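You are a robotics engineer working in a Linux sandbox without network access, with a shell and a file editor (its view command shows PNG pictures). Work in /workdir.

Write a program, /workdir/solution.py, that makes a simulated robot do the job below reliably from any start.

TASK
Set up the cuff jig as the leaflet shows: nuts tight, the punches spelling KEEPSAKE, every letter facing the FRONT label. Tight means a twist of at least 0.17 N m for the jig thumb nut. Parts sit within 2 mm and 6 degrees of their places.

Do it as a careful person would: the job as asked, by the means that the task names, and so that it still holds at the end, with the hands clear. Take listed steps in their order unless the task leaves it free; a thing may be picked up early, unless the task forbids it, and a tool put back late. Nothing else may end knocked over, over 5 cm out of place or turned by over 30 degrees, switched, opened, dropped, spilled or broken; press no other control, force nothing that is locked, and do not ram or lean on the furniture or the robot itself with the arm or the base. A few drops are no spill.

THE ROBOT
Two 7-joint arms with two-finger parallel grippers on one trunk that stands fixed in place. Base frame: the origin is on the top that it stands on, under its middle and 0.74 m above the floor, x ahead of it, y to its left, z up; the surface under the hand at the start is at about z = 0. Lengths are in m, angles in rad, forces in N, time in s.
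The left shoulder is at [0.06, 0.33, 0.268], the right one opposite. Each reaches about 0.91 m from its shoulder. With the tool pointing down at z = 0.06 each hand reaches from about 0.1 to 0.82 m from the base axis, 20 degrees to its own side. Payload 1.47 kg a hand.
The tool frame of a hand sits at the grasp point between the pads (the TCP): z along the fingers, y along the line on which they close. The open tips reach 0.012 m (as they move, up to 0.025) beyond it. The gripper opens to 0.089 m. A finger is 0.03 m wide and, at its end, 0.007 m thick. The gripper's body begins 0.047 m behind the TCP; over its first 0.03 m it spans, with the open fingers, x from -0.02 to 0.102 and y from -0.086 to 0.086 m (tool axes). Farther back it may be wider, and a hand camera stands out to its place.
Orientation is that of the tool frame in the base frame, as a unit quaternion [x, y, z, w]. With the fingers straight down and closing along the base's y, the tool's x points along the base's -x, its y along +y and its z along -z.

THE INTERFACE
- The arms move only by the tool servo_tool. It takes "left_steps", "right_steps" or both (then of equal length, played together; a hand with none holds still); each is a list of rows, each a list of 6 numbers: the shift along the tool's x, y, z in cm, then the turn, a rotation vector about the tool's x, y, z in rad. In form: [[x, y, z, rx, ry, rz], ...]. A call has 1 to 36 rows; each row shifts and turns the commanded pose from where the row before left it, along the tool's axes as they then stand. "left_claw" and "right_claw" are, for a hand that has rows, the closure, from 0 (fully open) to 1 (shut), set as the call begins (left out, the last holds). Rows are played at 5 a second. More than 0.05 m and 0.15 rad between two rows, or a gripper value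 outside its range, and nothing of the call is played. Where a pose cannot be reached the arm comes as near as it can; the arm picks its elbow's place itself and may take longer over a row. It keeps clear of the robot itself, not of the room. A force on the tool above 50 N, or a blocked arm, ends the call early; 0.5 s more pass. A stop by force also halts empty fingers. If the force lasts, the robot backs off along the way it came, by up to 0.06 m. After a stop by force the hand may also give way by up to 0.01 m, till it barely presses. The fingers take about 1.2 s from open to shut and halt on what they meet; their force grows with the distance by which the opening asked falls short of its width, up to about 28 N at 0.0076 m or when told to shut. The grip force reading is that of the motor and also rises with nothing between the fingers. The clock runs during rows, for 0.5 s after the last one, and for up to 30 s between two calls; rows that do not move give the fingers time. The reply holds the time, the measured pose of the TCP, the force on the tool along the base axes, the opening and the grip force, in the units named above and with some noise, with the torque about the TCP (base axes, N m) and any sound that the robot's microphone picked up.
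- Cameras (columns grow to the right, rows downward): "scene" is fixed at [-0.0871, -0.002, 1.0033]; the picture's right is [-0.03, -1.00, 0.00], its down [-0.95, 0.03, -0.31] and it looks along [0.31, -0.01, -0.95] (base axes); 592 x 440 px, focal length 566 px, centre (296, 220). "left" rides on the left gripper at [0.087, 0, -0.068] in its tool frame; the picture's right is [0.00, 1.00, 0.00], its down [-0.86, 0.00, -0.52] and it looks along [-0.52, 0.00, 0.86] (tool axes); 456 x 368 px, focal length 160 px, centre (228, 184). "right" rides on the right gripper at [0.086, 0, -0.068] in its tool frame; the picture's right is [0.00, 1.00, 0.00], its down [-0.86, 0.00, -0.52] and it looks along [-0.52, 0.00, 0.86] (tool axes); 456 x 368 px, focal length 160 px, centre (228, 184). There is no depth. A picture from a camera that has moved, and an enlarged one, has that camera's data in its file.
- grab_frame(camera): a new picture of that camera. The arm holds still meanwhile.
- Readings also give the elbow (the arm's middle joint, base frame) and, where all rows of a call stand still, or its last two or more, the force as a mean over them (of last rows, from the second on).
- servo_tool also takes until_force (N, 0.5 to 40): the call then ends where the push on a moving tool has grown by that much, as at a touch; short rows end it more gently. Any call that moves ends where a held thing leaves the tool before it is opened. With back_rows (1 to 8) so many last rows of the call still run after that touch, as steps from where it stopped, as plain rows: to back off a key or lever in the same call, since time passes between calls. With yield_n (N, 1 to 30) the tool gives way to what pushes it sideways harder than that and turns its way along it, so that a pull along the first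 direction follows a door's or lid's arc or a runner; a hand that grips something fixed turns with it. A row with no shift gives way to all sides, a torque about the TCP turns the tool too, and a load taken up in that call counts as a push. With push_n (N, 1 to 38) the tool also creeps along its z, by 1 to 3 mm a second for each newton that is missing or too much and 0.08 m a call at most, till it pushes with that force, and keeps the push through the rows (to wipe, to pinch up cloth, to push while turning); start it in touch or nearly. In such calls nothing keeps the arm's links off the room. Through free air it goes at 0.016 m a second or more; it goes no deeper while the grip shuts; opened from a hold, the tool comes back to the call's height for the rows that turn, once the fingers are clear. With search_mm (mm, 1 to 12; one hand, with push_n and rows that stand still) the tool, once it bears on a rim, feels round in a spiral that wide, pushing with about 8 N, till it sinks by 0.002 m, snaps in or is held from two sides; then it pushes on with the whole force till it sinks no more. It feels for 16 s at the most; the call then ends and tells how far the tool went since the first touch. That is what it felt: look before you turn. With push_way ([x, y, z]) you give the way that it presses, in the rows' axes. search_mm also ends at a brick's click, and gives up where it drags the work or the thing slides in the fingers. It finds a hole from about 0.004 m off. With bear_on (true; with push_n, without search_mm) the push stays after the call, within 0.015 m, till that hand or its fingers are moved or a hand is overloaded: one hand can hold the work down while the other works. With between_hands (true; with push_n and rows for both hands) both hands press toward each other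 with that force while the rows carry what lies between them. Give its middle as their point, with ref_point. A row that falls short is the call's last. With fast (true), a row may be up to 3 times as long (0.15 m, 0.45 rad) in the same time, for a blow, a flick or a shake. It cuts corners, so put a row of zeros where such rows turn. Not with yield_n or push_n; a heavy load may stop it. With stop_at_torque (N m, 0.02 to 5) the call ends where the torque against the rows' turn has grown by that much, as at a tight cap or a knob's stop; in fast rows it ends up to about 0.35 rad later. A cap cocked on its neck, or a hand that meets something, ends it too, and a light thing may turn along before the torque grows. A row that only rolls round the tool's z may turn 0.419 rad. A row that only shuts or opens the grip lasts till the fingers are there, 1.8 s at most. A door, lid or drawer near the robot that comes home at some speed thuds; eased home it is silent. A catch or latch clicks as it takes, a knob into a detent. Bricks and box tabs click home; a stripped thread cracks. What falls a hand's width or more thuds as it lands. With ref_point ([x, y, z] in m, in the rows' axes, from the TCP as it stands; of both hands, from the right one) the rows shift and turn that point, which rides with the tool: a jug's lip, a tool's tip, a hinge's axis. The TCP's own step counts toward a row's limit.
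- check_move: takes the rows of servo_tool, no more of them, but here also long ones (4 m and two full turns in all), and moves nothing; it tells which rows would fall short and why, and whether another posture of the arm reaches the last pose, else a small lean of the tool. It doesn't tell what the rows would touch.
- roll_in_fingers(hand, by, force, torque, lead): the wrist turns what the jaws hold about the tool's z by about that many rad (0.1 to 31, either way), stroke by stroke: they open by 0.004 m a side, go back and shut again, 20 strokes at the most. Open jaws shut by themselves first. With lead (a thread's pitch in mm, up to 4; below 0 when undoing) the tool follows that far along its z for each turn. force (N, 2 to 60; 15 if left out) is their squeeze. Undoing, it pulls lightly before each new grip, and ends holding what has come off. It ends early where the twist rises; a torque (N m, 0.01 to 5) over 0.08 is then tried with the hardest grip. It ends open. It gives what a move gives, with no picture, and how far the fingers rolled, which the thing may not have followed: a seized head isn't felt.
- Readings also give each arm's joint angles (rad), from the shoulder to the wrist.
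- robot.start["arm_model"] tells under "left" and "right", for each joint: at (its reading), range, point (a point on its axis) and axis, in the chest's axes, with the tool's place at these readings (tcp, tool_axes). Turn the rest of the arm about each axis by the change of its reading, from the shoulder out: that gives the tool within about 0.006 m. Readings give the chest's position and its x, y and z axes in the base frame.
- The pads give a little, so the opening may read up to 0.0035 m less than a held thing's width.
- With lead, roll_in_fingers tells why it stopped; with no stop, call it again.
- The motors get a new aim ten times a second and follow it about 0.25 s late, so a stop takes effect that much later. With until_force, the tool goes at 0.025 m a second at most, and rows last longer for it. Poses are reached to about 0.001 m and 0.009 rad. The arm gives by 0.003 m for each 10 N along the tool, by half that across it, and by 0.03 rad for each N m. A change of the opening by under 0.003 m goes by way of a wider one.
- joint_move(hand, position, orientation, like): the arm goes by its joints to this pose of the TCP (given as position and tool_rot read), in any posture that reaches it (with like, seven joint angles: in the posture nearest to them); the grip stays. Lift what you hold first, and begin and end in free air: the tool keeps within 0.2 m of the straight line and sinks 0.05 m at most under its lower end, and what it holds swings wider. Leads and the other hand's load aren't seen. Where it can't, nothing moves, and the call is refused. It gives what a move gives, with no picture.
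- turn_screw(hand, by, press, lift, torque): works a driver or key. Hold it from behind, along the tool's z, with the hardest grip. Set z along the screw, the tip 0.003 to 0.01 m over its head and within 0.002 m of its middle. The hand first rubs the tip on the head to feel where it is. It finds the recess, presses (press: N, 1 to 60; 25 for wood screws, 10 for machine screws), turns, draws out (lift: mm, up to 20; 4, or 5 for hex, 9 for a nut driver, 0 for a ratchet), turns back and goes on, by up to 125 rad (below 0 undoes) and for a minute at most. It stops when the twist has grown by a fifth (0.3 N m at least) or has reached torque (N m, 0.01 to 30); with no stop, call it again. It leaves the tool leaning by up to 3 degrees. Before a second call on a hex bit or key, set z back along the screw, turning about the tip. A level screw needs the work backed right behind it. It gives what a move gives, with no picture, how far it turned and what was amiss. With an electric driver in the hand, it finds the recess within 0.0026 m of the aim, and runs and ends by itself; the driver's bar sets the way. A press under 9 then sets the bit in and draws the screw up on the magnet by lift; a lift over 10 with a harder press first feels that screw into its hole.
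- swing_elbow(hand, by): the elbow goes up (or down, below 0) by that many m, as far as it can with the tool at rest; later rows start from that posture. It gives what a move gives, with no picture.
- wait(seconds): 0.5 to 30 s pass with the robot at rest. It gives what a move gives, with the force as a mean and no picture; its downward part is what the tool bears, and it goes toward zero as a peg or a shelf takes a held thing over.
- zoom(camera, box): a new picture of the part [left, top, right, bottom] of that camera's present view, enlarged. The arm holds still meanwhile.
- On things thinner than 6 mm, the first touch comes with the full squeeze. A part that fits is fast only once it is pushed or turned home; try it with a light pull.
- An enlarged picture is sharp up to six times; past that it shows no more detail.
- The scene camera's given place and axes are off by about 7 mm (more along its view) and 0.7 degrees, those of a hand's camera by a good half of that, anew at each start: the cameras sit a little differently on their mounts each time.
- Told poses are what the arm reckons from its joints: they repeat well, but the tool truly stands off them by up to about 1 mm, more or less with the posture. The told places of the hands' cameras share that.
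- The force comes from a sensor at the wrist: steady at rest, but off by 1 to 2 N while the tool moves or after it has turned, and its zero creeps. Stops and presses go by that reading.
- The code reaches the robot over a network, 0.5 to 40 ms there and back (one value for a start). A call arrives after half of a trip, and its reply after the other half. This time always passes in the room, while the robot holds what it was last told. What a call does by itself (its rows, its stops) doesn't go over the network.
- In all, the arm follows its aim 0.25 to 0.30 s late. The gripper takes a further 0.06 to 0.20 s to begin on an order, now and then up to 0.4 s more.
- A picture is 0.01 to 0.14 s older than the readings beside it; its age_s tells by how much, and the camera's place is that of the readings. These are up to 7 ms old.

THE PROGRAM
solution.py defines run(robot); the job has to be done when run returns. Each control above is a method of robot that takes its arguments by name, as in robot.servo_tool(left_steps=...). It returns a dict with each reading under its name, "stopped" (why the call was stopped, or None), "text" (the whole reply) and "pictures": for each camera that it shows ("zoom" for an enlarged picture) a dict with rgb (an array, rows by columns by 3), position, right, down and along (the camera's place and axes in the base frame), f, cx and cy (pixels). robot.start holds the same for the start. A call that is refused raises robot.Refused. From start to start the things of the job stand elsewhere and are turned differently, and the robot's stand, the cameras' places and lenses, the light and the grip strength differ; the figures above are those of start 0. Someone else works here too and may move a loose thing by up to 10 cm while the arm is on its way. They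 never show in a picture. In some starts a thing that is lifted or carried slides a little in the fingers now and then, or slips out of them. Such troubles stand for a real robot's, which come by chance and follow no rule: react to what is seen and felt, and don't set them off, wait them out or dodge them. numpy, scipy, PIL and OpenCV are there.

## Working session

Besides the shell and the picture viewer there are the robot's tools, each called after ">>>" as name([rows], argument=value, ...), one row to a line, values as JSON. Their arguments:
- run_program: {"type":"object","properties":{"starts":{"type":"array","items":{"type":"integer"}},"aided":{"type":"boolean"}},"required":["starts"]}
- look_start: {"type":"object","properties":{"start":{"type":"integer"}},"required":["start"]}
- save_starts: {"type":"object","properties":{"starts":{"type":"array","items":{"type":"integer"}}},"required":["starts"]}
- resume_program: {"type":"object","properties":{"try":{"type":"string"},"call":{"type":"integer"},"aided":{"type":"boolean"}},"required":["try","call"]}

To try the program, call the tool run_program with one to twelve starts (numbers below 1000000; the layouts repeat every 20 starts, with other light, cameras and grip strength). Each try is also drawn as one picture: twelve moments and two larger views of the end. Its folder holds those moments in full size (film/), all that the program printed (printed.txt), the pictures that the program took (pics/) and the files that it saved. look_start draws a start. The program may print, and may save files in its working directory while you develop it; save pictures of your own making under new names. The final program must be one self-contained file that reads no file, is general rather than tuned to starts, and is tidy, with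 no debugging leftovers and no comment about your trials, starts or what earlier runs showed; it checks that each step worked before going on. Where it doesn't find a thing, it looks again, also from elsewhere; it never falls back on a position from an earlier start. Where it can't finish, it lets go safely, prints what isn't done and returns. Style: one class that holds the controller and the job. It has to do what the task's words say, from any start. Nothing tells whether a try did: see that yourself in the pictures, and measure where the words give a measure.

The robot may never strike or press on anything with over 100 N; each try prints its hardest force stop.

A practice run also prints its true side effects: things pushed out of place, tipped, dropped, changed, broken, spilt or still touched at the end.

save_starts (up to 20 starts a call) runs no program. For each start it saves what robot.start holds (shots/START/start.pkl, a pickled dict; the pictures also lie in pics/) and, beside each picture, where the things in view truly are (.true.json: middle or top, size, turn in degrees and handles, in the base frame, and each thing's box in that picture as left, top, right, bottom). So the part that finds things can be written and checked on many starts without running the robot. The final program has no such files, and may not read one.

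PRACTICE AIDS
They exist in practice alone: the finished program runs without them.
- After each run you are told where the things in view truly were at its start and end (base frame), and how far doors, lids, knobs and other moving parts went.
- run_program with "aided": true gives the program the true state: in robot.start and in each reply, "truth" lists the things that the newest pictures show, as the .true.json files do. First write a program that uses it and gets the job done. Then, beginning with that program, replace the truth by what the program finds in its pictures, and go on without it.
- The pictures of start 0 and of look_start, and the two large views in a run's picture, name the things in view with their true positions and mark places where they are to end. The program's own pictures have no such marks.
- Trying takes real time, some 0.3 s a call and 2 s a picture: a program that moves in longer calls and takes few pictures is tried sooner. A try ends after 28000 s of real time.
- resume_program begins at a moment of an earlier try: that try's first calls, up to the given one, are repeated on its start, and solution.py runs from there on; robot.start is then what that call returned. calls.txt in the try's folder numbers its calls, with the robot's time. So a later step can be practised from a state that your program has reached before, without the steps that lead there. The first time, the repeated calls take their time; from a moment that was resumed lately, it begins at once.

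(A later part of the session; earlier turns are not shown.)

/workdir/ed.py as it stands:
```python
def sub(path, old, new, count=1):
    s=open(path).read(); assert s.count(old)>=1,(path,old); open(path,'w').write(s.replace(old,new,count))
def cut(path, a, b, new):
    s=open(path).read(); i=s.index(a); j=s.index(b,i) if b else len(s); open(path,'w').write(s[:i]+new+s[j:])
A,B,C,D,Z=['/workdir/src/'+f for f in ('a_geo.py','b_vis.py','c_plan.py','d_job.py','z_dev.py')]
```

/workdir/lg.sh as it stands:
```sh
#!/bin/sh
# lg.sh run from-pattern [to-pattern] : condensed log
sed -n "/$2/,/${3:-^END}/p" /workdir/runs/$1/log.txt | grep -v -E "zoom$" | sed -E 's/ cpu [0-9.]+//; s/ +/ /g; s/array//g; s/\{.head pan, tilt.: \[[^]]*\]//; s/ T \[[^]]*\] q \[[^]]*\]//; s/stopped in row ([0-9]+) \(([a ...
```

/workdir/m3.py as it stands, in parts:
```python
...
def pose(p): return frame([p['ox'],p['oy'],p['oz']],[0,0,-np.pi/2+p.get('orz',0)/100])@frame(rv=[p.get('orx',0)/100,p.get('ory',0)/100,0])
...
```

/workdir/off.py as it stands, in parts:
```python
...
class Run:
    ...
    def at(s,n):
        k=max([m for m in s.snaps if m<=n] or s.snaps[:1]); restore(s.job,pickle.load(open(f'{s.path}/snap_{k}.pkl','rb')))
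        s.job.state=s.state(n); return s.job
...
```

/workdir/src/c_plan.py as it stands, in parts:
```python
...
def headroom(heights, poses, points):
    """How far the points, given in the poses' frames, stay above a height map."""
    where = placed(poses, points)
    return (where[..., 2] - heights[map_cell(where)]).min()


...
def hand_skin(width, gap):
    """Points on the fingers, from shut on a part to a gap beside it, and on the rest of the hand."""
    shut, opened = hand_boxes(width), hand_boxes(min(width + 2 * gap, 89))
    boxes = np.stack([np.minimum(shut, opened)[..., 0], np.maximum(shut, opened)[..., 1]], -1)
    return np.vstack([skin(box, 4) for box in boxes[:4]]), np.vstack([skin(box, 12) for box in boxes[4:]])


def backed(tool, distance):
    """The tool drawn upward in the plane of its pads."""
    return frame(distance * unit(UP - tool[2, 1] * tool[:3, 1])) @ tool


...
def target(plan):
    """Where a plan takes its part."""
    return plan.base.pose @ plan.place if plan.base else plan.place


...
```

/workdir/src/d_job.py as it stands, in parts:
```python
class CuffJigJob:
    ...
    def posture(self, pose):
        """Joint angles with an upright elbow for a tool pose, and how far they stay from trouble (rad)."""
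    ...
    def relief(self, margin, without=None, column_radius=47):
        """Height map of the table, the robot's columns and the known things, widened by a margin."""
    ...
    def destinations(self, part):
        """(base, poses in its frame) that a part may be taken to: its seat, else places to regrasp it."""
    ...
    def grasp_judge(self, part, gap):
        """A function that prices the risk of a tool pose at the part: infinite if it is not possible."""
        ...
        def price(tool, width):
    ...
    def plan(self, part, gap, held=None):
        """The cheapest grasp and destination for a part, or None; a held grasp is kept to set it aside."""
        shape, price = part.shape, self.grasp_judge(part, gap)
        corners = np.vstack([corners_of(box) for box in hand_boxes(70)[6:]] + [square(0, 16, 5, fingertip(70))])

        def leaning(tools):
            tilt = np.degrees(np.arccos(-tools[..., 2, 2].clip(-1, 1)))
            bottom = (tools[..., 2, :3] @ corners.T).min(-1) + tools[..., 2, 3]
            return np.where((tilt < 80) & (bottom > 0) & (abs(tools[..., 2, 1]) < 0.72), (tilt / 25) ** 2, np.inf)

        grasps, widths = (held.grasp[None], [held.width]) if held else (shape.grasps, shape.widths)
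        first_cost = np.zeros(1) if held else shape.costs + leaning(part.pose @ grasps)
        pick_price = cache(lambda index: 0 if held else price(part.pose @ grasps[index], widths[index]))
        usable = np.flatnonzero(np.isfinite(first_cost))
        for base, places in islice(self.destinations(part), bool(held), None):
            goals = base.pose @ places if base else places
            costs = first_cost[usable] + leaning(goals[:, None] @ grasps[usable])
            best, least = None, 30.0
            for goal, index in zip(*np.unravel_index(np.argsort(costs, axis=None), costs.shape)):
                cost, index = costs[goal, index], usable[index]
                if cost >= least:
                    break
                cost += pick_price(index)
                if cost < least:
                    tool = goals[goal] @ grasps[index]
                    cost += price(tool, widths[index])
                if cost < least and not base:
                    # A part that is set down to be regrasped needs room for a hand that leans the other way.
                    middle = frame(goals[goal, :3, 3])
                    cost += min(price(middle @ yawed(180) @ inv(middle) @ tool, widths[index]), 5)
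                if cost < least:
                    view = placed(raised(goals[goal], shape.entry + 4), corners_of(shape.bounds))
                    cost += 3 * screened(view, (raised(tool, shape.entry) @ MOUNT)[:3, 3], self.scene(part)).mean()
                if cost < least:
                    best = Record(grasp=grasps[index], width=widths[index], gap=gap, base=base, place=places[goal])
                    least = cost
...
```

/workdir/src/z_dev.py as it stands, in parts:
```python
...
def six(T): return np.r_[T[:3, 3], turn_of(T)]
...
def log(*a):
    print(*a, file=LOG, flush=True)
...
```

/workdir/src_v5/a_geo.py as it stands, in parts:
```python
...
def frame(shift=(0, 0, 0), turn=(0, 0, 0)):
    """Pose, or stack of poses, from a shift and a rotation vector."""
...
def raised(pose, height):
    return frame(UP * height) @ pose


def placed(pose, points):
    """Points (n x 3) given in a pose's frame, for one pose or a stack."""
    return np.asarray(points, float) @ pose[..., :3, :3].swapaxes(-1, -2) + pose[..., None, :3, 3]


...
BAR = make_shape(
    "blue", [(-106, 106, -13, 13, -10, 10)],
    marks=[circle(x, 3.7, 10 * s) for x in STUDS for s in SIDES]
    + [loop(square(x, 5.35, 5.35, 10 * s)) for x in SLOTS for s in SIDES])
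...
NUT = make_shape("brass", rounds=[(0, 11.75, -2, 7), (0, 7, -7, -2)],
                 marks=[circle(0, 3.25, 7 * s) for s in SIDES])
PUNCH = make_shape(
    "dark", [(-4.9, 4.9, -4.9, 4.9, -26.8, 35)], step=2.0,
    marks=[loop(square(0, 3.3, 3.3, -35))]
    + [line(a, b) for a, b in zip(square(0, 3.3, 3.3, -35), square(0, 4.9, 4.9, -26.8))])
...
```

```bash
cd /workdir && ./lg.sh 030_start23 '>> mount guide' | grep -E 'mount|plan|pick|sight|put|seated|leant|END|lower|recognise guide|lay_down' | sed -E 's/\[2\] \[[^]]*\]//' | cut -c1-190
```

```text
>> mount guide bar call 102
 plan guide bar -> ('grasp', ([ 60. , 0. , -27.8, 0. , 0. , 0. ]), None, ([380. , 46. , 18.1, 127.3, 127.3, 0. ])) 
 pick guide bar -> True 
 sight guide bar ->  slid [ 0.4 -0.1 2.5 -0. 2.6 0.1] ERR [-0.6 -0.9 -1.1] tilt 177/177.2
 sight guide bar ->  slid [ 0.1 -0. -0. -0. 0.1 0. ] ERR [ 0.5 -0.2 -0.5] tilt 179/179.9
 lower [380. 106.9 45.5 125.8 126.1 -2.9] -> 0.050085856805914375 
 put guide bar -> [380. 46. 18.1 127.3 127.3 0. ] 
 recognise guide bar -> [ 380.7 46.5 17.8 -127.9 126.6 0. ] [('chamfer', 0.0), 0.79, 0.79, 0.79, 0.79, 0.79, 0.79, 0.42] ERR [-0.3 -0.5 -0.2] tilt 180/180.0
 recognise guide bar -> [ 380.7 46.6 17.8 -127.9 126.6 0. ] [('chamfer', 120.0), 0.86, 0.86, 0.86, 0.86, 0.86, 0.86, 0.37] ERR [-0.3 -0.4 -0.2] tilt 180/180.0
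 seated guide bar -> False [-166.2 180.9 -34.2 -180. -0.8 0. ]
>> mount guide bar call 150
 plan guide bar -> ('grasp', ([ 11.9, -0. , -20.6, -46.6, 0. , 173.9]), None, ([ 292. , -234. , 114.1, -69.3, -69.3, -69.3])) 
 pick guide bar -> True 
 sight guide bar ->  slid [ 0. 0. 3.5 0. -0. 0. ] ERR [-0.1 -0.1 0. ] tilt 90/89.5
 sight guide bar ->  slid [ 0.2 0. -0.1 -0. 0. 0.1] ERR [0.4 0. 0.2] tilt 90/90.1
 lower [ 292. -257.7 127.9 -90.8 90.7 52.3] -> -0.28195436352467595 
 put guide bar -> [ 292. -234. 114.1 -69.3 -69.3 -69.3] 
 recognise guide bar -> [ 291.7 -234.3 114.1 -68.8 -69.6 -68.8] [('chamfer', 0.0), 0.63, 0.63, 0.36] ERR [-0.3 -0.3 0.1] tilt 90/90.0
 recognise guide bar -> [ 291.8 -234.1 114.1 -69.1 -69.4 -69.1] [('chamfer', 0.0), 0.7, 0.7, 0.28] ERR [-0.2 -0.1 0.1] tilt 90/90.0
 seated guide bar -> False [114.2 91.5 62. 0.2 -90. 0.1]
>> mount guide bar call 196
 plan guide bar -> ('grasp', ([ 5.1, 0. , 19.1, -0. , -165. , -0. ]), 'jig', ([ 0., 0., 44., 0., 0., 180.])) 
 pick guide bar -> True 
 put guide bar -> None 
 recognise guide bar -> [ 223.6 -240.7 21. 14.3 -119.9 -119.9] [('chamfer', 0.0), 0.62, 0.62, 0.63, 0.63, 0.15] ERR [ 0.6 0.3 -0. ] tilt 90/90.0
 recognise guide bar -> [ 223.6 -240.7 20.9 14.4 -119.9 -119.9] [('chamfer', 0.0), 0.67, 0.67, 0.67, 0.67, 0.14] ERR [ 0.6 0.3 -0.1] tilt 90/90.0
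 recognise guide bar -> [ 223.4 -240.6 20.6 14.4 -119.9 -119.9] [('chamfer', 0.0), 0.61, 0.61, 0.6, 0.6, 0.6, 0.6, 0.13] ERR [ 0.4 0.4 -0.4] tilt 90/90.0
 recognise guide bar -> [ 223.4 -240.5 20.8 14.4 -119.9 -119.9] [('chamfer', 0.0), 0.66, 0.66, 0.65, 0.65, 0.65, 0.65, 0.13] ERR [ 0.4 0.5 -0.2] tilt 90/90.0
 seated blank -> True [ 0.2 -0.1 -0.1 0. -0. -0.2]
 seated blank -> True [ 0.2 -0.1 -0.1 0. -0. -0.2]
 seated guide bar -> False [120.6 23.4 -31.3 75.2 -59.1 -59. ]
>> mount guide bar call 254
 plan guide bar -> ('grasp', ([ -50. , 17.3, 0. , -29.6, 110.4, -110.4]), None, ([ 316. , -306. , 114.1, -127.3, 0. , 127.3])) 
 pick guide bar -> True 
 sight guide bar ->  slid [-0.2 0. -0.2 0. -0.3 0. ] ERR [-0.5 -0.3 -0.9] tilt 90/89.6
 sight guide bar ->  slid [-0.2 0. -0.2 0. -0.3 0. ] ERR [ 0.2 0.8 -1.1] tilt 90/90.0
 lower [ 316. -323.5 164. -90.5 -90.6 -52.6] -> -0.9952838071768042 
 put guide bar -> [ 316. -306. 114.1 -127.3 0. 127.3] 
 recognise guide bar -> [ 317.3 -305.8 113.8 0. -90. 0. ] [('chamfer', 0.0), 0.61, 0.61, 0.37] ERR [ 0.3 -0.8 -0.2] tilt 90/90.0
 recognise guide bar -> [ 317.2 -305.7 113.9 0.1 -90. 0.1] [('chamfer', 0.0), 0.71, 0.71, 0.3] ERR [ 0.2 -0.7 -0.1] tilt 90/90.0
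 seated guide bar -> False [185.9 116.9 61.8 69.3 -69.3 69.3]
>> mount guide bar call 299
 plan guide bar -> ('grasp', ([ 79.9, -0. , 0. , 69.3, -69.3, -69.3]), None, ([ 316. , -306. , 114.1, 35.2, -84.9, 35.2])) 
 pick guide bar -> True 
 sight guide bar ->  slid [-0.2 0.1 0.2 -0. -0. 0.1] ERR [-0.8 0.5 -0.1] tilt 90/90.2
 sight guide bar ->  slid [ 0.9 0.1 -0.3 -0. -0.5 0.1] ERR [ 0.7 -0. 0.3] tilt 90/89.9
 lower [ 314.9 -304.9 194.1 166.2 -68.7 0.7] -> 0.25525668838787396 
 put guide bar -> [ 316. -306. 114.1 35.2 -84.9 35.2] 
 recognise guide bar -> [ 315.6 -305.9 114.1 34.8 -85. 34.8] [('chamfer', 0.0), 0.74, 0.74, 0.37] ERR [-0.4 -0.9 0.1] tilt 90/90.0
 recognise guide bar -> [ 315.8 -305.6 114. 35.4 -84.9 35.4] [('chamfer', 0.0), 0.74, 0.74, 0.32] ERR [-0.2 -0.6 0. ] tilt 90/90.0
 seated guide bar -> False [185.8 115.7 62. 101. -41.6 101. ]
>> mount guide bar call 345
 plan guide bar -> ('grasp', ([ 79.9, -0. , 0. , 69.3, -69.3, -69.3]), None, ([ 316. , -306. , 114.1, 35.2, -84.9, 35.2])) 
 pick guide bar -> True 
 sight guide bar ->  slid [-0.1 0. 0.1 -0. 0.2 0. ] ERR [-0.3 -0.1 -0. ] tilt 90/89.8
 sight guide bar ->  slid [-0.1 0. 0.1 -0. 0.3 0. ] ERR [ 0. -0.1 -0.6] tilt 90/90.1
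 lower [ 316.4 -306.4 194.5 -166.2 68.8 0.4] -> 0.12868498216337798 
 put guide bar -> [ 316. -306. 114.1 35.2 -84.9 35.2] 
 recognise guide bar -> [ 316.7 -305.9 113.8 35. -85. 35. ] [('chamfer', 0.0), 0.72, 0.72, 0.35] ERR [-0.3 0.1 -0.2] tilt 90/90.0
 recognise guide bar -> [ 316.9 -305.8 113.8 35.2 -84.9 35.2] [('chamfer', 0.0), 0.76, 0.76, 0.33] ERR [-0.1 0.2 -0.2] tilt 90/90.0
 seated guide bar -> False [186.1 116.6 61.7 100.8 -41.8 100.8]
>> mount guide bar call 391
 plan guide bar -> ('grasp', ([ 79.9, -0. , 0. , 69.3, -69.3, -69.3]), None, ([ 316. , -306. , 114.1, 35.2, -84.9, 35.2])) 
 pick guide bar -> True 
 sight guide bar ->  slid [ 0.9 -0. -0.4 0.1 0.1 -0. ] ERR [-0. 0.2 -0.2] tilt 90/90.4
 sight guide bar ->  slid [ 0.9 -0.1 -0.4 0.1 0.2 -0. ] ERR [ 0.1 -0.2 -0. ] tilt 90/90.1
 lower [ 315.5 -305.5 193.5 -166.3 68.9 0.3] -> 0.19020295528792985 
 put guide bar -> [ 316. -306. 114.1 35.2 -84.9 35.2] 
 recognise guide bar -> [ 316.5 -306.4 113.8 35.1 -85. 35.1] [('chamfer', 0.0), 0.72, 0.72, 0.37] ERR [ 0.5 -0.4 -0.2] tilt 90/90.0
 recognise guide bar -> [ 316.6 -306.2 113.8 35.3 -84.9 35.3] [('chamfer', 0.0), 0.79, 0.79, 0.32] ERR [ 0.6 -0.2 -0.2] tilt 90/90.0
 seated guide bar -> False [186.4 116.4 61.7 100.9 -41.7 100.9]
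END 778.9 [('guide bar', np.False_), ('left nut', False), ('right nut', False), ('punch 1 (K)', False), ('punch 2 (E)', False), ('punch 3 (E)', False), ('punch 4 (P)', False), ('punch 5 (S)'
```

View /workdir/runs/030_start23/film.png

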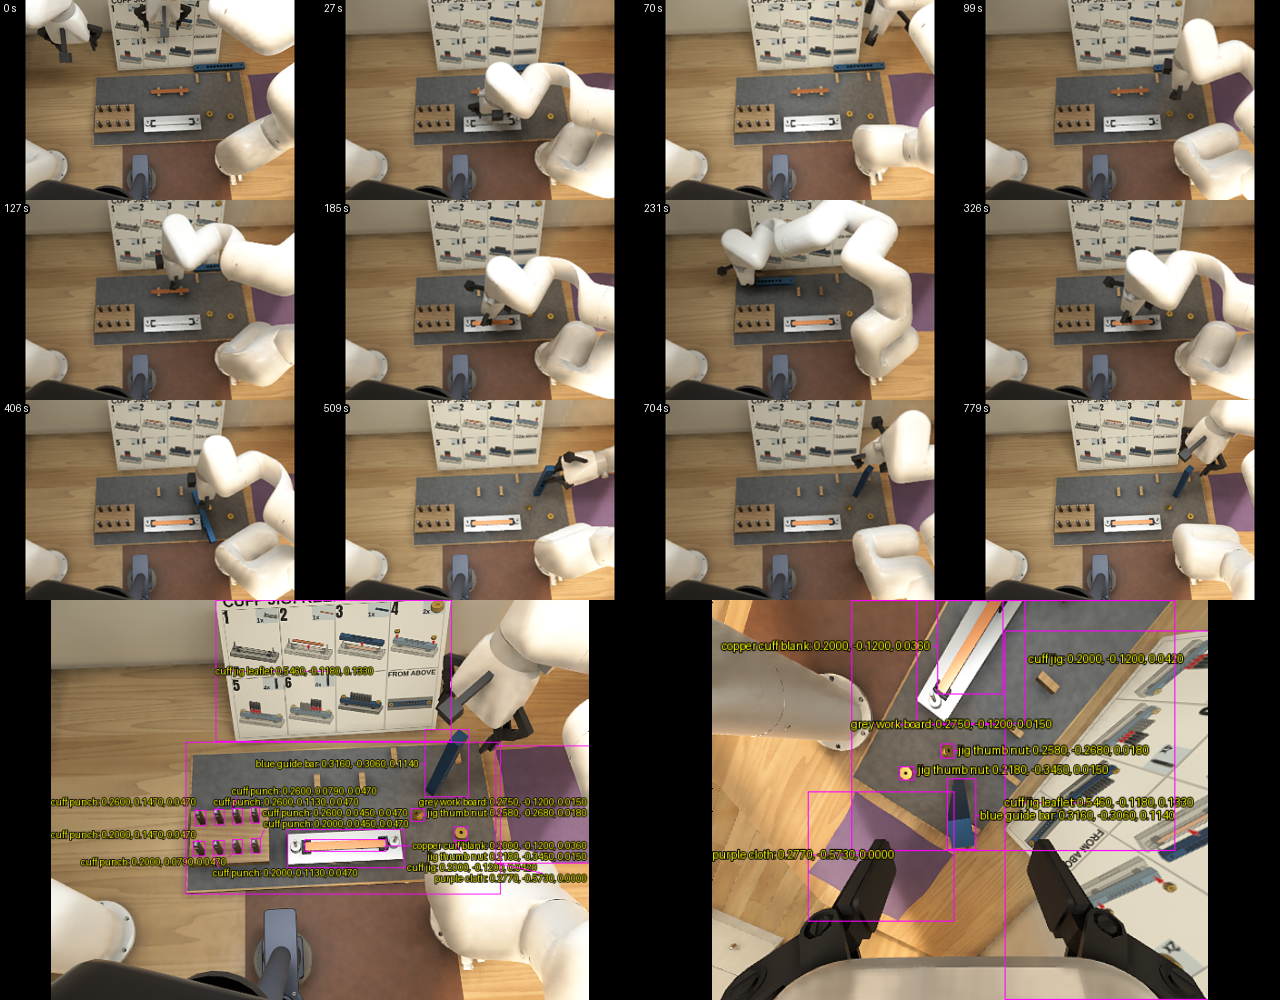

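```bash
cd /workdir && cp src/d_job.py /tmp/d_old.py && cat > e1.py <<'E'
from ed import *
sub(D,'''        grasps, widths = (held.grasp[None]''','''        def stranded(pose):
            """Whether the part, once set down at a pose, offers no grasp that suits its seat."""
            costs = shape.costs + leaning(np.array([[pose], [part.base.pose @ part.seat]]) @ shape.grasps).sum(0)
            likely = np.argsort(costs)[:np.sum(costs < costs.min() + 4)]
            return all(price(pose @ shape.grasps[index], shape.widths[index]) == np.inf for index in likely)

        grasps, widths = (held.grasp[None]''')
sub(D,'''            best, least = None, 30.0
''','''            onward_price = cache(lambda goal: 5 * stranded(goals[goal]))
            best, least = None, 30.0
''')
cut(D,'''                    # A part that is set down to be regrasped''','''                if cost < least:
                    view =''','''                    cost += onward_price(goal)
''')
E
python3 e1.py; sed -n '/def plan(self/,/def plan_drag/p' src/d_job.py; cat > t17.py <<'E'
from off import *
tl=lambda T: np.degrees(np.arccos(-T[2,2].clip(-1,1)))
def chainplan(j,part):
    o=[]; t=time.time()
    for k in range(6):
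        for h in ('right','left'):
            j.hand=h; p=j.plan(part,4.5) or j.plan(part,2)
            if p: break
        if not p: o.append('NONE'); break
        o.append('%s%.0f/%.0f>%s'%(h[0],tl(part.pose@p.grasp),tl(target(p)@p.grasp),p.base.name if p.base else p.place[:3,3].round().astype(int).tolist()))
        part.pose=target(p)
        if part.shape is NUT and not p.base: part.pose=raised(part.pose,j.floor-placed(part.pose,NUT.points)[:,2].min())
        if p.base is part.base: break
    else: o.append('LOOP')
    return ' '.join(o)+' %.0fs'%(time.time()-t)
if __name__=='__main__':
    r=Run('runs/030_start23')
    for n in (102,150,196,254,299,345):
        j=r.at(n); print(n,chainplan(j,j.bar))
E
python3 t17.py
```

```text
    def plan(self, part, gap, held=None):
        """The cheapest grasp and destination for a part, or None; a held grasp is kept to set it aside."""
        shape, price = part.shape, self.grasp_judge(part, gap)
        corners = np.vstack([corners_of(box) for box in hand_boxes(70)[6:]] + [square(0, 16, 5, fingertip(70))])

        def leaning(tools):
            tilt = np.degrees(np.arccos(-tools[..., 2, 2].clip(-1, 1)))
            bottom = (tools[..., 2, :3] @ corners.T).min(-1) + tools[..., 2, 3]
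            return np.where((tilt < 80) & (bottom > 0) & (abs(tools[..., 2, 1]) < 0.72), (tilt / 25) ** 2, np.inf)

        def stranded(pose):
            """Whether the part, once set down at a pose, offers no grasp that suits its seat."""
            costs = shape.costs + leaning(np.array([[pose], [part.base.pose @ part.seat]]) @ shape.grasps).sum(0)
            likely = np.argsort(costs)[:np.sum(costs < costs.min() + 4)]
            return all(price(pose @ shape.grasps[index], shape.widths[index]) == np.inf for index in likely)

        grasps, widths = (held.grasp[None], [held.width]) if held else (shape.grasps, shape.widths)
        first_cost = np.zeros(1) if held else shape.costs + leaning(part.pose @ grasps)
        pick_price = cache(lambda index: 0 if held else price(part.pose @ grasps[index], widths[index]))
        usable = np.flatnonzero(np.isfinite(first_cost))
        for base, places in islice(self.destinations(part), bool(held), None):
            goals = base.pose @ places if base else places
            costs = first_cost[usable] + leaning(goals[:, None] @ grasps[usable])
            onward_price = cache(lambda goal: 5 * stranded(goals[goal]))
            best, least = None, 30.0
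            for goal, index in zip(*np.unravel_index(np.argsort(costs, axis=None), costs.shape)):
                cost, index = costs[goal, index], usable[index]
                if cost >= least:
                    break
                cost += pick_price(index)
                if cost < least:
                    tool = goals[goal] @ grasps[index]
                    cost += price(tool, widths[index])
                if cost < least and not base:
                    cost += onward_price(goal)
                if cost < least:
                    view = placed(raised(goals[goal], shape.entry + 4), corners_of(shape.bounds))
                    cost += 3 * screened(view, (raised(tool, shape.entry) @ MOUNT)[:3, 3], self.scene(part)).mean()
                if cost < least:
                    best = Record(grasp=grasps[index], width=widths[index], gap=gap, base=base, place=places[goal])
                    least = cost
            if best:
                return best
        return None

    def plan_drag(self, part):
102 r5/0>[380, 46, 18] r30/60>[348, 126, 114] r0/0>[316, -306, 114] r0/0>[316, -306, 114] r0/0>[316, -306, 114] r0/0>[316, -306, 114] LOOP 8s
150 r30/60>[348, 54, 114] r45/45>[380, 46, 18] r0/0>jig 2s
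196 r75/15>jig 1s
254 r30/60>[348, 118, 114] r0/0>[348, 46, 114] r75/15>jig 4s
299 r0/0>[316, -306, 114] r0/0>[316, -306, 114] r0/0>[316, -306, 114] r0/0>[316, -306, 114] r0/0>[316, -306, 114] r0/0>[316, -306, 114] LOOP 8s
345 r0/0>[316, -306, 114] r0/0>[316, -306, 114] r0/0>[316, -306, 114] r0/0>[316, -306, 114] r0/0>[316, -306, 114] r0/0>[316, -306, 114] LOOP 8s
```

```bash
cd /workdir && cat > t18.py <<'E'
from t17 import *
r=Run('runs/030_start23'); j=r.at(345); part=j.bar
tight,wide=j.relief(1,part),j.relief(7,part,76)
goals=list(j.destinations(part))[2][1]
seat=j.jig.pose@part.seat
for g in goals[::2]:
    o=[]
    for gr,w,c in zip(BAR.grasps,BAR.widths,BAR.costs):
        T=g@gr
        if c==0 and tl(T)<80 and tl(seat@gr)<80 and w==26:
            f,b=hand_skin(w,4.5); way=np.array([backed(T,d) for d in (0,12,30)])
            o.append('%.0f: %.0f %.0f %.2f %.2f %.0f'%(tl(T),headroom(tight,way,f),headroom(wide,way,b),j.posture(T)[1],j.posture(raised(T,80))[1],j.wall-placed(T,b)[:,0].max()))
    print(g[:2,3],g[:2,2].round(1),' | '.join(o))
E
python3 t18.py
```

```text
[ 316. -306.] [1. 0.] 60: 90 -62 -0.25 -0.25 36 | 75: 89 -138 -0.26 -0.25 20 | 75: 89 -138 1.01 0.84 20 | 60: 90 -74 1.15 1.03 36 | 45: 91 -10 0.94 1.04 71
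[ 316. -306.] [0.7 0.7] 60: 90 22 -0.06 -0.00 80 | 75: 89 -74 -0.09 -0.03 69 | 75: 89 -74 1.11 0.94 69 | 60: 90 16 1.02 1.08 80 | 45: 91 72 0.84 0.93 105
[ 316. -306.] [0. 1.] 60: 90 106 0.10 0.24 231 | 75: 89 78 -0.00 0.13 231 | 75: 89 9 0.76 0.75 231 | 60: 90 38 0.63 0.68 231 | 45: 91 72 0.51 0.61 231
[ 316. -306.] [-0.7  0.7] 60: 90 55 0.10 0.15 276 | 75: 89 19 -0.04 0.17 282 | 75: 89 -47 0.20 0.17 282 | 60: 90 -18 0.10 0.15 276 | 45: 91 6 0.05 0.17 269
[ 316. -306.] [-1.  0.] 60: 90 -105 -0.77 -1.00 305 | 75: 89 -156 -0.84 -1.23 337 | 75: 89 -232 -0.84 -1.23 337 | 60: 90 -190 -0.77 -1.00 329 | 45: 91 -150 -1.00 -0.39 320
[ 316. -306.] [-0.7 -0.7] 60: 90 93 -0.06 -0.01 276 | 75: 89 64 -0.03 -0.00 282 | 75: 89 -5 0.06 -0.00 282 | 60: 90 38 -0.06 -0.01 276 | 45: 91 72 -0.09 0.05 269
[ 316. -306.] [-0. -1.] 60: 90 106 0.13 0.30 231 | 75: 89 78 -0.01 0.15 231 | 75: 89 9 0.63 0.62 231 | 60: 90 46 0.52 0.56 231 | 45: 91 80 0.41 0.51 231
[ 316. -306.] [ 0.7 -0.7] 60: 90 104 -0.01 0.06 80 | 75: 89 70 -0.05 0.02 69 | 75: 89 9 1.11 1.00 69 | 60: 90 38 0.95 1.00 80 | 45: 91 72 0.78 0.87 105
[348.  62.] [1. 0.] 60: 90 -84 0.29 0.38 4 | 75: 89 -149 0.35 0.36 -12 | 75: 89 -193 0.35 0.36 -12 | 60: 90 -160 0.68 0.61 4 | 45: 91 -96 0.95 0.86 39
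[348.  62.] [0.7 0.7] 60: 90 2 -1.00 -1.00 48 | 75: 89 -35 -1.00 -1.00 37 | 75: 89 -27 -1.00 -1.00 37 | 60: 90 15 -1.00 -1.00 48 | 45: 91 63 0.44 0.20 73
[348.  62.] [0. 1.] 60: 90 84 0.20 -1.00 199 | 75: 89 56 -1.00 -1.00 199 | 75: 89 9 -1.00 -1.00 199 | 60: 90 38 0.19 -1.00 199 | 45: 91 80 0.72 0.59 199
[348.  62.] [-0.7  0.7] 60: 90 33 0.37 0.49 244 | 75: 89 4 0.32 0.43 250 | 75: 89 -65 1.08 1.10 250 | 60: 90 -36 1.22 1.18 244 | 45: 91 -2 1.25 1.27 237
[348.  62.] [-1.  0.] 60: 90 -56 0.38 0.61 273 | 75: 89 -131 0.17 0.36 305 | 75: 89 -131 0.79 0.76 305 | 60: 90 -56 0.77 0.77 297 | 45: 91 -2 0.67 0.77 288
[348.  62.] [-0.7 -0.7] 60: 90 43 -1.16 -0.85 244 | 75: 89 24 -1.65 -1.41 250 | 75: 89 -8 -1.65 -1.41 250 | 60: 90 26 -1.16 -0.85 244 | 45: 91 54 -0.61 -0.11 237
[348.  62.] [-0. -1.] 60: 90 90 0.31 0.60 199 | 75: 89 78 0.06 0.30 199 | 75: 89 9 0.58 0.54 199 | 60: 90 38 0.61 0.60 199 | 45: 91 72 0.41 0.46 199
[348.  62.] [ 0.7 -0.7] 60: 90 -44 0.40 0.54 48 | 75: 89 -135 0.28 0.42 37 | 75: 89 -135 1.24 1.21 37 | 60: 90 -54 1.15 1.17 48 | 45: 91 6 1.04 1.14 73
[ 292. -234.] [1. 0.] 60: 90 -16 -0.16 -0.12 60 | 75: 89 -122 -0.17 -0.13 44 | 75: 89 -122 1.06 0.88 44 | 60: 90 -28 1.08 1.07 60 | 45: 91 36 0.89 0.98 95
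[ 292. -234.] [0.7 0.7] 60: 90 68 -0.16 -0.12 104 | 75: 89 -30 -0.17 -0.13 93 | 75: 89 -30 1.06 0.88 93 | 60: 90 38 1.08 1.07 104 | 45: 91 72 0.89 0.98 129
[ 292. -234.] [0. 1.] 60: 90 89 0.05 0.15 255 | 75: 89 55 -0.02 0.08 255 | 75: 89 9 0.92 0.93 255 | 60: 90 38 0.78 0.83 255 | 45: 91 72 0.64 0.73 255
[ 292. -234.] [-0.7  0.7] 60: 90 54 0.18 0.35 300 | 75: 89 35 -0.03 0.19 306 | 75: 89 -22 0.41 0.40 306 | 60: 90 9 0.31 0.35 300 | 45: 91 43 0.23 0.33 293
[ 292. -234.] [-1.  0.] 60: 90 -127 -1.00 -1.00 329 | 75: 89 -168 -0.41 -1.00 361 | 75: 89 -226 -0.41 -1.00 361 | 60: 90 -184 -1.00 -1.00 353 | 45: 91 -135 -1.00 -0.14 344
[ 292. -234.] [-0.7 -0.7] 60: 90 -127 -1.00 -1.00 300 | 75: 89 -168 -0.41 -1.00 306 | 75: 89 -226 -0.42 -1.00 306 | 60: 90 -184 -1.00 -1.00 300 | 45: 91 -135 -1.00 -0.14 293
[ 292. -234.] [-0. -1.] 60: 90 93 0.18 0.35 255 | 75: 89 64 -0.03 0.19 255 | 75: 89 9 0.41 0.40 255 | 60: 90 38 0.31 0.35 255 | 45: 91 72 0.23 0.33 255
[ 292. -234.] [ 0.7 -0.7] 60: 90 106 0.05 0.15 104 | 75: 89 65 -0.02 0.08 93 | 75: 89 9 0.92 0.93 93 | 60: 90 38 0.78 0.83 104 | 45: 91 72 0.64 0.73 129
[ 276. -130.] [1. 0.] 60: 90 12 -0.02 0.05 76 | 75: 89 -94 -0.04 0.03 60 | 75: 89 -94 1.07 0.92 60 | 60: 90 2 1.14 1.10 76 | 45: 91 66 0.95 1.05 111
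[ 276. -130.] [0.7 0.7] 60: 90 90 -0.27 -0.27 120 | 75: 89 -8 -0.27 -0.27 109 | 75: 89 -8 0.93 0.77 109 | 60: 90 38 1.17 0.98 120 | 45: 91 72 1.09 1.19 145
[ 276. -130.] [0. 1.] 60: 90 39 0.01 0.08 271 | 75: 89 11 -0.02 0.05 271 | 75: 89 -49 1.10 0.94 271 | 60: 90 -9 1.11 1.13 271 | 45: 91 28 0.92 1.02 271
[ 276. -130.] [-0.7  0.7] 60: 90 -77 0.16 0.32 316 | 75: 83 -142 0.04 0.19 322 | 75: 83 -142 0.76 0.75 322 | 60: 90 -77 0.65 0.69 316 | 45: 91 5 0.54 0.63 309
[ 276. -130.] [-1.  0.] 60: 90 -61 0.09 0.10 345 | 75: 84 -134 -0.02 0.10 377 | 75: 84 -134 0.16 0.10 377 | 60: 90 -61 0.09 0.10 369 | 45: 91 72 0.07 0.15 360
[ 276. -130.] [-0.7 -0.7] 60: 90 -88 -0.60 -1.00 316 | 75: 83 -148 -2.52 -0.68 322 | 75: 83 -148 -2.52 -0.68 322 | 60: 90 -168 -0.60 -1.00 316 | 45: 91 -112 -0.34 -0.20 309
[ 276. -130.] [-0. -1.] 60: 90 58 0.14 0.16 271 | 75: 89 37 -0.02 0.17 271 | 75: 89 3 0.22 0.17 271 | 60: 90 30 0.14 0.16 271 | 45: 91 58 0.12 0.20 271
[ 276. -130.] [ 0.7 -0.7] 60: 90 106 0.15 0.30 120 | 75: 89 10 0.04 0.18 109 | 75: 89 9 0.81 0.81 109 | 60: 90 38 0.70 0.74 120 | 45: 91 72 0.59 0.67 145
```

```bash
cd /workdir && cat > t18.py <<'E'
from t17 import *
r=Run('runs/030_start23'); j=r.at(345); part=j.bar
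p=j.plan(part,4.5); part.pose=target(p); print(part.pose.round(1))
price=j.grasp_judge(part,4.5)
seats=j.jig.pose@part.seat@BAR.alike
ups=list(j.destinations(part))[1][1]
for gr,w,c in zip(BAR.grasps,BAR.widths,BAR.costs):
    T=part.pose@gr
    if tl(T)<80 and tl(seats[0]@gr)<80 and w==26 and (price(T,w)<np.inf or c==0):
        print(six(gr),round(tl(T)),c,price(T,w),[round(float(price(s@gr,w)),1) for s in seats],[round(float(price(s@gr,w)),1) for s in ups])
E
python3 t18.py
```

```text
[[   0.    -0.7   -0.7  316. ]
 [   0.     0.7   -0.7 -306. ]
 [   1.     0.     0.   114.1]
 [   0.     0.     0.     1. ]]
[   5.13    0.     19.13   -0.   -165.     -0.  ] 75 0.0 inf [inf, 1.0] [0.0, 0.2, 0.3, 1.0, 0.0, 0.8, 0.0, 0.0]
[   9.9     0.     17.16   -0.   -150.     -0.  ] 60 0.0 inf [inf, inf] [inf, inf, inf, inf, inf, inf, inf, inf]
[  14.01    0.     14.01   -0.   -135.     -0.  ] 45 0.0 inf [inf, inf] [inf, inf, inf, inf, inf, inf, inf, inf]
[  60.62    0.     11.9    -0.   -120.     -0.  ] 30 2.7 1.1275243118387288 [inf, inf] [inf, inf, inf, inf, inf, inf, inf, inf]
[  64.08    0.     13.9    -0.   -120.     -0.  ] 30 4.0 1.0708779094580039 [inf, inf] [inf, inf, inf, inf, inf, inf, inf, inf]
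[  66.86    0.      7.2    -0.   -105.     -0.  ] 15 4.0 0.005808039812640775 [inf, inf] [inf, inf, inf, inf, inf, inf, inf, inf]
[   9.9    -0.     17.16 -173.87    0.     46.59] 60 0.0 inf [inf, inf] [inf, inf, inf, inf, inf, inf, inf, inf]
[   5.13   -0.     19.13 -178.46    0.     23.49] 75 0.0 inf [inf, 0.0] [0.0, 0.2, 0.3, 1.0, 0.0, 0.8, 0.0, 0.0]
[  66.86   -0.      7.2  -142.8     0.    109.58] 15 4.0 0.005050912278056874 [inf, inf] [inf, inf, inf, inf, inf, inf, inf, inf]
[  60.62   -0.     11.9  -155.88    0.     90.  ] 30 2.7 1.1268598932568445 [inf, inf] [inf, inf, inf, inf, inf, inf, inf, inf]
[  64.08   -0.     13.9  -155.88    0.     90.  ] 30 4.0 1.0702256181338208 [inf, inf] [inf, inf, inf, inf, inf, inf, inf, inf]
```

```bash
cd /workdir && cat > e1.py <<'E'
from ed import *
cut(D,'''        def stranded(pose):''','''        grasps, widths = (held.grasp[None]''','''        def possible(pose, index):
            return price(pose @ shape.grasps[index], shape.widths[index]) < np.inf

        def stranded(pose):
            """Whether the part, once set down at a pose, offers no grasp that brings it nearer to its seat."""
            costs = shape.costs + leaning(pose @ shape.grasps) + leaning(seats[0] @ shape.grasps)
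            likely = np.flatnonzero(costs < costs.min() + 4)
            return not any(possible(pose, index) for index in list(filter(seatable, likely)) or likely)

        seats = part.base.pose @ part.seat @ shape.alike
        seatable = cache(lambda index: any(possible(seat, index) for seat in seats))
''')
E
python3 e1.py; python3 t17.py
cat > t19.py <<'E'
from t17 import *
from multiprocessing import Pool
r=Run('runs/026_start60'); L=open('runs/026_start60/log.txt').read()
def case(k):
    rng=np.random.default_rng(k)
    name=['guide bar','left nut','right nut','punch 1','punch 4','punch 8'][k%6]
    j=r.at(int(re.search(r'mount %s.* call (\d+)'%name,L)[1])); j.wall=615
    part=[p for p in j.parts if p.name.startswith(name)][0]; sh=part.shape
    st={id(BAR):[[0,0,0],[180,0,0],[90,0,0],[-90,0,0]],id(NUT):[[0,0,0],[180,0,0],[90,0,0]]}.get(id(sh))
    S=frame(turn=st[rng.integers(len(st))]) if st else PUNCH.stances[0][rng.integers(4)]
    H=j.relief(1,part)
    while 1:
        T=frame([rng.uniform(140,410),rng.uniform(-400,160),0],[0,0,rng.uniform(-180,180)])@S
        T=raised(T,j.floor-placed(T,sh.points)[:,2].min())
        if headroom(H,T,sh.points)>-1.5: break
    part.pose=T
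    return '%d %s %s zaxis %s: '%(k,name,T[:2,3].round(),T[:3,2].round(1))+chainplan(j,part)
if __name__=='__main__':
    with Pool(os.cpu_count()) as p:
        for s in p.imap(case,range(int(sys.argv[1]),int(sys.argv[2]))): print(s,flush=True)
E
nproc; OMP_NUM_THREADS=1 OPENBLAS_NUM_THREADS=1 timeout 500 python3 t19.py 0 48
```

```text
102 r5/0>[380, 46, 18] r30/60>[292, -234, 114] r75/15>jig 4s
150 r30/60>[292, -234, 114] r75/15>jig 3s
196 r75/15>jig 1s
254 r30/60>[348, 118, 114] r75/15>jig 2s
299 r0/0>[316, -306, 114] r75/15>jig 1s
345 r0/0>[276, -130, 114] r75/15>jig 2s
2
0 guide bar [337. -96.] zaxis [-0.4 -0.9  0. ]: r45/45>[276, -202, 114] r75/15>jig 2s
1 left nut [ 397. -319.] zaxis [ 0.  0. -1.]: r30/60>[364, -2, 27] r45/45>jig 10s
2 right nut [302.   8.] zaxis [-0.9  0.4  0. ]: r0/0>[364, -298, 20] r45/45>jig 4s
3 punch 1 [298.  13.] zaxis [0.3 1.  0. ]: r0/0>[276, -122, 13] r0/0>[348, 54, 13] r0/0>[348, 54, 13] r0/0>[348, 54, 13] r0/0>[348, 54, 13] r0/0>[348, 54, 13] LOOP 38s
4 punch 4 [ 304. -189.] zaxis [0.9 0.3 0. ]: r0/0>[268, -50, 13] r45/45>rack r0/0>guide bar 2s
5 punch 8 [ 358. -111.] zaxis [-1.  -0.2  0. ]: r0/0>[348, 54, 13] r30/60>rack r0/0>guide bar 3s
6 guide bar [404.  63.] zaxis [ 0.  0. -1.]: r30/60>[276, -202, 114] r75/15>jig 2s
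7 left nut [382.  34.] zaxis [-1.   0.2  0. ]: r30/60>jig 0s
8 right nut [ 407. -222.] zaxis [1.  0.2 0. ]: r15/15>[276, -114, 27] r47/45>jig 7s
9 punch 1 [333. 113.] zaxis [0.8 0.6 0. ]: r0/0>[276, -122, 13] r0/0>[276, -122, 13] r0/0>[276, -122, 13] r0/0>[276, -122, 13] r0/0>[276, -122, 13] r0/0>[276, -122, 13] LOOP 4s
10 punch 4 [ 278. -324.] zaxis [ 0.9 -0.4  0. ]: r0/0>[276, -122, 13] r0/0>[276, -122, 13] r0/0>[276, -122, 13] r0/0>[276, -122, 13] r0/0>[276, -122, 13] r0/0>[276, -122, 13] LOOP 5s
11 punch 8 [275. -63.] zaxis [-0.2  1.   0. ]: NONE 2s
12 guide bar [ 396. -294.] zaxis [-0.9  0.4  0. ]: r30/60>[364, -298, 114] r75/15>jig 2s
13 left nut [371.  54.] zaxis [-1.  -0.1  0. ]: r0/0>[364, -2, 20] r30/60>jig 3s
14 right nut [313. -93.] zaxis [0. 0. 1.]: r15/15>jig 11s
15 punch 1 [ 360. -207.] zaxis [-0.3  1.   0. ]: r45/45>rack r0/0>guide bar 1s
16 punch 4 [ 256. -347.] zaxis [-0.8 -0.6  0. ]: r15/15>[348, 54, 13] r45/45>rack r0/0>guide bar 2s
17 punch 8 [305.  12.] zaxis [-0.1  1.   0. ]: r0/0>[348, 54, 13] r30/60>rack r0/0>guide bar 3s
18 guide bar [339. -23.] zaxis [-0.7  0.7  0. ]: r15/75>[364, -298, 114] r75/15>jig 4s
19 left nut [ 390. -247.] zaxis [-0.  0. -1.]: r30/60>[364, -2, 27] r45/45>jig 6s
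20 right nut [ 265. -332.] zaxis [ 0.1 -1.   0. ]: r30/60>jig 0s
21 punch 1 [310. 149.] zaxis [-0.5 -0.9  0. ]: r0/0>[348, 54, 13] r0/0>[348, 54, 13] r0/0>[348, 54, 13] r0/0>[348, 54, 13] r0/0>[348, 54, 13] r0/0>[348, 54, 13] LOOP 4s
22 punch 4 [ 194. -350.] zaxis [ 0.8 -0.6  0. ]: r15/15>[348, 54, 13] r45/45>rack r0/0>guide bar 2s
23 punch 8 [ 313. -328.] zaxis [-0.7  0.8  0. ]: r0/0>[348, 54, 13] r45/45>rack r0/0>guide bar 2s
24 guide bar [333.  11.] zaxis [-0.  0. -1.]: r15/75>[364, -298, 114] r75/15>jig 2s
25 left nut [ 140. -279.] zaxis [-0. -0. -1.]: r30/60>[364, -2, 27] r45/45>jig 6s
26 right nut [ 203. -362.] zaxis [ 1.  -0.2  0. ]: r15/15>[348, 62, 20] r45/45>jig 6s
27 punch 1 [ 225. -332.] zaxis [-0.9 -0.4  0. ]: r15/15>[348, 54, 13] r45/45>guide bar 1s
28 punch 4 [379.  29.] zaxis [-0.2  1.   0. ]: r45/45>rack r0/0>guide bar 1s
29 punch 8 [ 277. -109.] zaxis [-1.  -0.1  0. ]: r0/0>[348, 54, 13] r0/0>[348, 54, 13] r0/0>[348, 54, 13] r0/0>[348, 54, 13] r0/0>[348, 54, 13] r0/0>[348, 54, 13] LOOP 2s
30 guide bar [351.  86.] zaxis [0. 0. 1.]: r0/0>jig 0s
31 left nut [ 323. -378.] zaxis [-0.  0. -1.]: r30/60>[364, -2, 27] r45/45>jig 11s
32 right nut [ 295. -189.] zaxis [-0.9 -0.4  0. ]: r0/0>[276, -114, 27] r0/0>[348, 62, 20] r45/45>jig 10s
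33 punch 1 [ 299. -199.] zaxis [1. 0. 0.]: r0/0>[276, -122, 13] r0/0>[348, 54, 13] r0/0>[348, 54, 13] r0/0>[348, 54, 13] r0/0>[348, 54, 13] r0/0>[348, 54, 13] LOOP 45s
34 punch 4 [ 375. -264.] zaxis [ 0.8 -0.6  0. ]: r0/0>[348, 54, 13] r45/45>rack r0/0>guide bar 1s
35 punch 8 [ 166. -400.] zaxis [-0.3 -1.   0. ]: r30/60>rack r0/0>guide bar 2s
36 guide bar [ 392. -279.] zaxis [-0. -0. -1.]: r30/60>[276, -202, 114] r75/15>jig 2s
37 left nut [ 319. -361.] zaxis [0. 0. 1.]: r0/0>jig 0s
38 right nut [207.   3.] zaxis [0. 0. 1.]: NONE 10s
39 punch 1 [ 286. -324.] zaxis [-0.9 -0.3  0. ]: r15/15>[348, 54, 13] r0/0>[348, 54, 13] r0/0>[348, 54, 13] r0/0>[348, 54, 13] r0/0>[348, 54, 13] r0/0>[348, 54, 13] LOOP 38s
40 punch 4 [327. 127.] zaxis [-0.4  0.9  0. ]: r30/30>[348, 54, 13] r45/45>rack r0/0>guide bar 2s
41 punch 8 [ 347. -329.] zaxis [0.9 0.5 0. ]: r0/0>[348, 54, 13] r30/60>rack r0/0>guide bar 3s
42 guide bar [ 362. -152.] zaxis [0. 0. 1.]: r0/0>jig 0s
43 left nut [ 152. -389.] zaxis [ 0.  0. -1.]: r30/60>[364, -2, 27] r45/45>jig 7s
44 right nut [ 398. -170.] zaxis [0.4 0.9 0. ]: r0/0>[348, 62, 27] r30/60>jig 6s
45 punch 1 [ 301. -171.] zaxis [ 0.9 -0.5  0. ]: r0/0>[348, 54, 13] r0/0>[348, 54, 13] r0/0>[348, 54, 13] r0/0>[348, 54, 13] r0/0>[348, 54, 13] r0/0>[348, 54, 13] LOOP 48s
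46 punch 4 [ 161. -247.] zaxis [ 0.7 -0.7  0. ]: NONE 1s
47 punch 8 [ 343. -139.] zaxis [-0.6  0.8  0. ]: r30/60>rack r0/0>guide bar 2s
```

```bash
cd /workdir && cat > e1.py <<'E'
from ed import *
cut(D,'''        def stranded(pose):''','''        seats = part.base.pose''','''        def dead_end(pose):
            """A price for setting the part down where it offers no grasp to go on with, or none for its seat."""
            costs = shape.costs + leaning(pose @ shape.grasps) + leaning(seats[0] @ shape.grasps)
            likely = np.flatnonzero(costs < costs.min() + 4)
            return sum(3 * (not any(possible(pose, index) for index in group))
                       for group in (likely, filter(seatable, likely)))

''')
sub(D,'cache(lambda goal: 5 * stranded(goals[goal]))','cache(lambda goal: dead_end(goals[goal]))')
E
python3 e1.py; OMP_NUM_THREADS=1 OPENBLAS_NUM_THREADS=1 timeout 570 python3 t19.py 0 120 > /tmp/a.txt; wc -l /tmp/a.txt; grep -E 'LOOP|NONE|>.*>.*>.*>' /tmp/a.txt; grep -o '[0-9]*s$' /tmp/a.txt | sort -n | tail -5
```

```text
120 /tmp/a.txt
3 punch 1 [298.  13.] zaxis [0.3 1.  0. ]: r0/0>[276, -122, 13] r0/0>[348, 54, 13] r0/0>[348, 54, 13] r0/0>[348, 54, 13] r0/0>[348, 54, 13] r0/0>[348, 54, 13] LOOP 29s
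9 punch 1 [333. 113.] zaxis [0.8 0.6 0. ]: r0/0>[276, -122, 13] r0/0>[276, -122, 13] r0/0>[276, -122, 13] r0/0>[276, -122, 13] r0/0>[276, -122, 13] r0/0>[276, -122, 13] LOOP 20s
10 punch 4 [ 278. -324.] zaxis [ 0.9 -0.4  0. ]: r0/0>[276, -122, 13] r0/0>[276, -122, 13] r0/0>[276, -122, 13] r0/0>[276, -122, 13] r0/0>[276, -122, 13] r0/0>[276, -122, 13] LOOP 27s
11 punch 8 [275. -63.] zaxis [-0.2  1.   0. ]: NONE 2s
21 punch 1 [310. 149.] zaxis [-0.5 -0.9  0. ]: r0/0>[348, 54, 13] r0/0>[348, 54, 13] r0/0>[348, 54, 13] r0/0>[348, 54, 13] r0/0>[348, 54, 13] r0/0>[348, 54, 13] LOOP 35s
29 punch 8 [ 277. -109.] zaxis [-1.  -0.1  0. ]: r0/0>[348, 54, 13] r0/0>[348, 54, 13] r0/0>[348, 54, 13] r0/0>[348, 54, 13] r0/0>[348, 54, 13] r0/0>[348, 54, 13] LOOP 29s
33 punch 1 [ 299. -199.] zaxis [1. 0. 0.]: r0/0>[276, -122, 13] r0/0>[348, 54, 13] r0/0>[348, 54, 13] r0/0>[348, 54, 13] r0/0>[348, 54, 13] r0/0>[348, 54, 13] LOOP 34s
38 right nut [207.   3.] zaxis [0. 0. 1.]: NONE 8s
45 punch 1 [ 301. -171.] zaxis [ 0.9 -0.5  0. ]: r0/0>[348, 54, 13] r0/0>[348, 54, 13] r0/0>[348, 54, 13] r0/0>[348, 54, 13] r0/0>[348, 54, 13] r0/0>[348, 54, 13] LOOP 34s
46 punch 4 [ 161. -247.] zaxis [ 0.7 -0.7  0. ]: NONE 1s
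52 punch 4 [ 295. -109.] zaxis [-0.  1.  0.]: r0/0>[348, 54, 13] r0/0>[348, 54, 13] r0/0>[348, 54, 13] r0/0>[348, 54, 13] r0/0>[348, 54, 13] r0/0>[348, 54, 13] LOOP 28s
63 punch 1 [ 408. -290.] zaxis [ 0. -1.  0.]: NONE 2s
75 punch 1 [392.  21.] zaxis [0.4 0.9 0. ]: r0/0>[276, -122, 13] r0/0>[276, -122, 13] r45/45>rack r0/0>guide bar 11s
81 punch 1 [ 260. -118.] zaxis [-0.2 -1.   0. ]: NONE 1s
83 punch 8 [ 233. -261.] zaxis [0.6 0.8 0. ]: NONE 1s
92 right nut [150.  80.] zaxis [-0.  0. -1.]: r0/0>[364, -298, 15] r0/0>[348, 126, 15] r60/33>[276, -114, 27] r0/0>[276, -114, 27] r47/45>jig 80s
93 punch 1 [ 287. -143.] zaxis [-0.4 -0.9  0. ]: r0/0>[348, 54, 13] r0/0>[348, 54, 13] r0/0>[348, 54, 13] r0/0>[348, 54, 13] r0/0>[348, 54, 13] r0/0>[348, 54, 13] LOOP 32s
94 punch 4 [353.   4.] zaxis [-0.3  1.   0. ]: r0/0>[348, 54, 13] r0/0>[348, 54, 13] r0/0>[348, 54, 13] r0/0>[348, 54, 13] r0/0>[348, 54, 13] r0/0>[348, 54, 13] LOOP 36s
98 right nut [ 370. -360.] zaxis [-0. -0. -1.]: r0/0>[348, 126, 15] r60/33>[276, -114, 27] r0/0>[276, -114, 27] r47/45>jig 82s
99 punch 1 [ 293. -113.] zaxis [0.2 1.  0. ]: r0/0>[348, 54, 13] r0/0>[348, 54, 13] r0/0>[348, 54, 13] r0/0>[348, 54, 13] r0/0>[348, 54, 13] r0/0>[348, 54, 13] LOOP 34s
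100 punch 4 [ 301. -238.] zaxis [-0.3  1.   0. ]: r0/0>[276, -122, 13] r0/0>[276, -122, 13] r0/0>[276, -122, 13] r0/0>[276, -122, 13] r0/0>[276, -122, 13] r0/0>[276, -122, 13] LOOP 28s
106 punch 4 [ 151. -331.] zaxis [-0.2 -1.   0. ]: NONE 1s
110 right nut [278.  -1.] zaxis [ 0. -0. -1.]: r60/30>[276, -114, 27] r0/0>[364, -298, 27] r0/0>[364, -298, 20] r45/45>jig 16s
111 punch 1 [ 347. -339.] zaxis [1.  0.3 0. ]: r0/0>[348, 54, 13] r0/0>[348, 54, 13] r0/0>[348, 54, 13] r0/0>[348, 54, 13] r0/0>[348, 54, 13] r0/0>[348, 54, 13] LOOP 35s
35s
35s
36s
80s
82s
```

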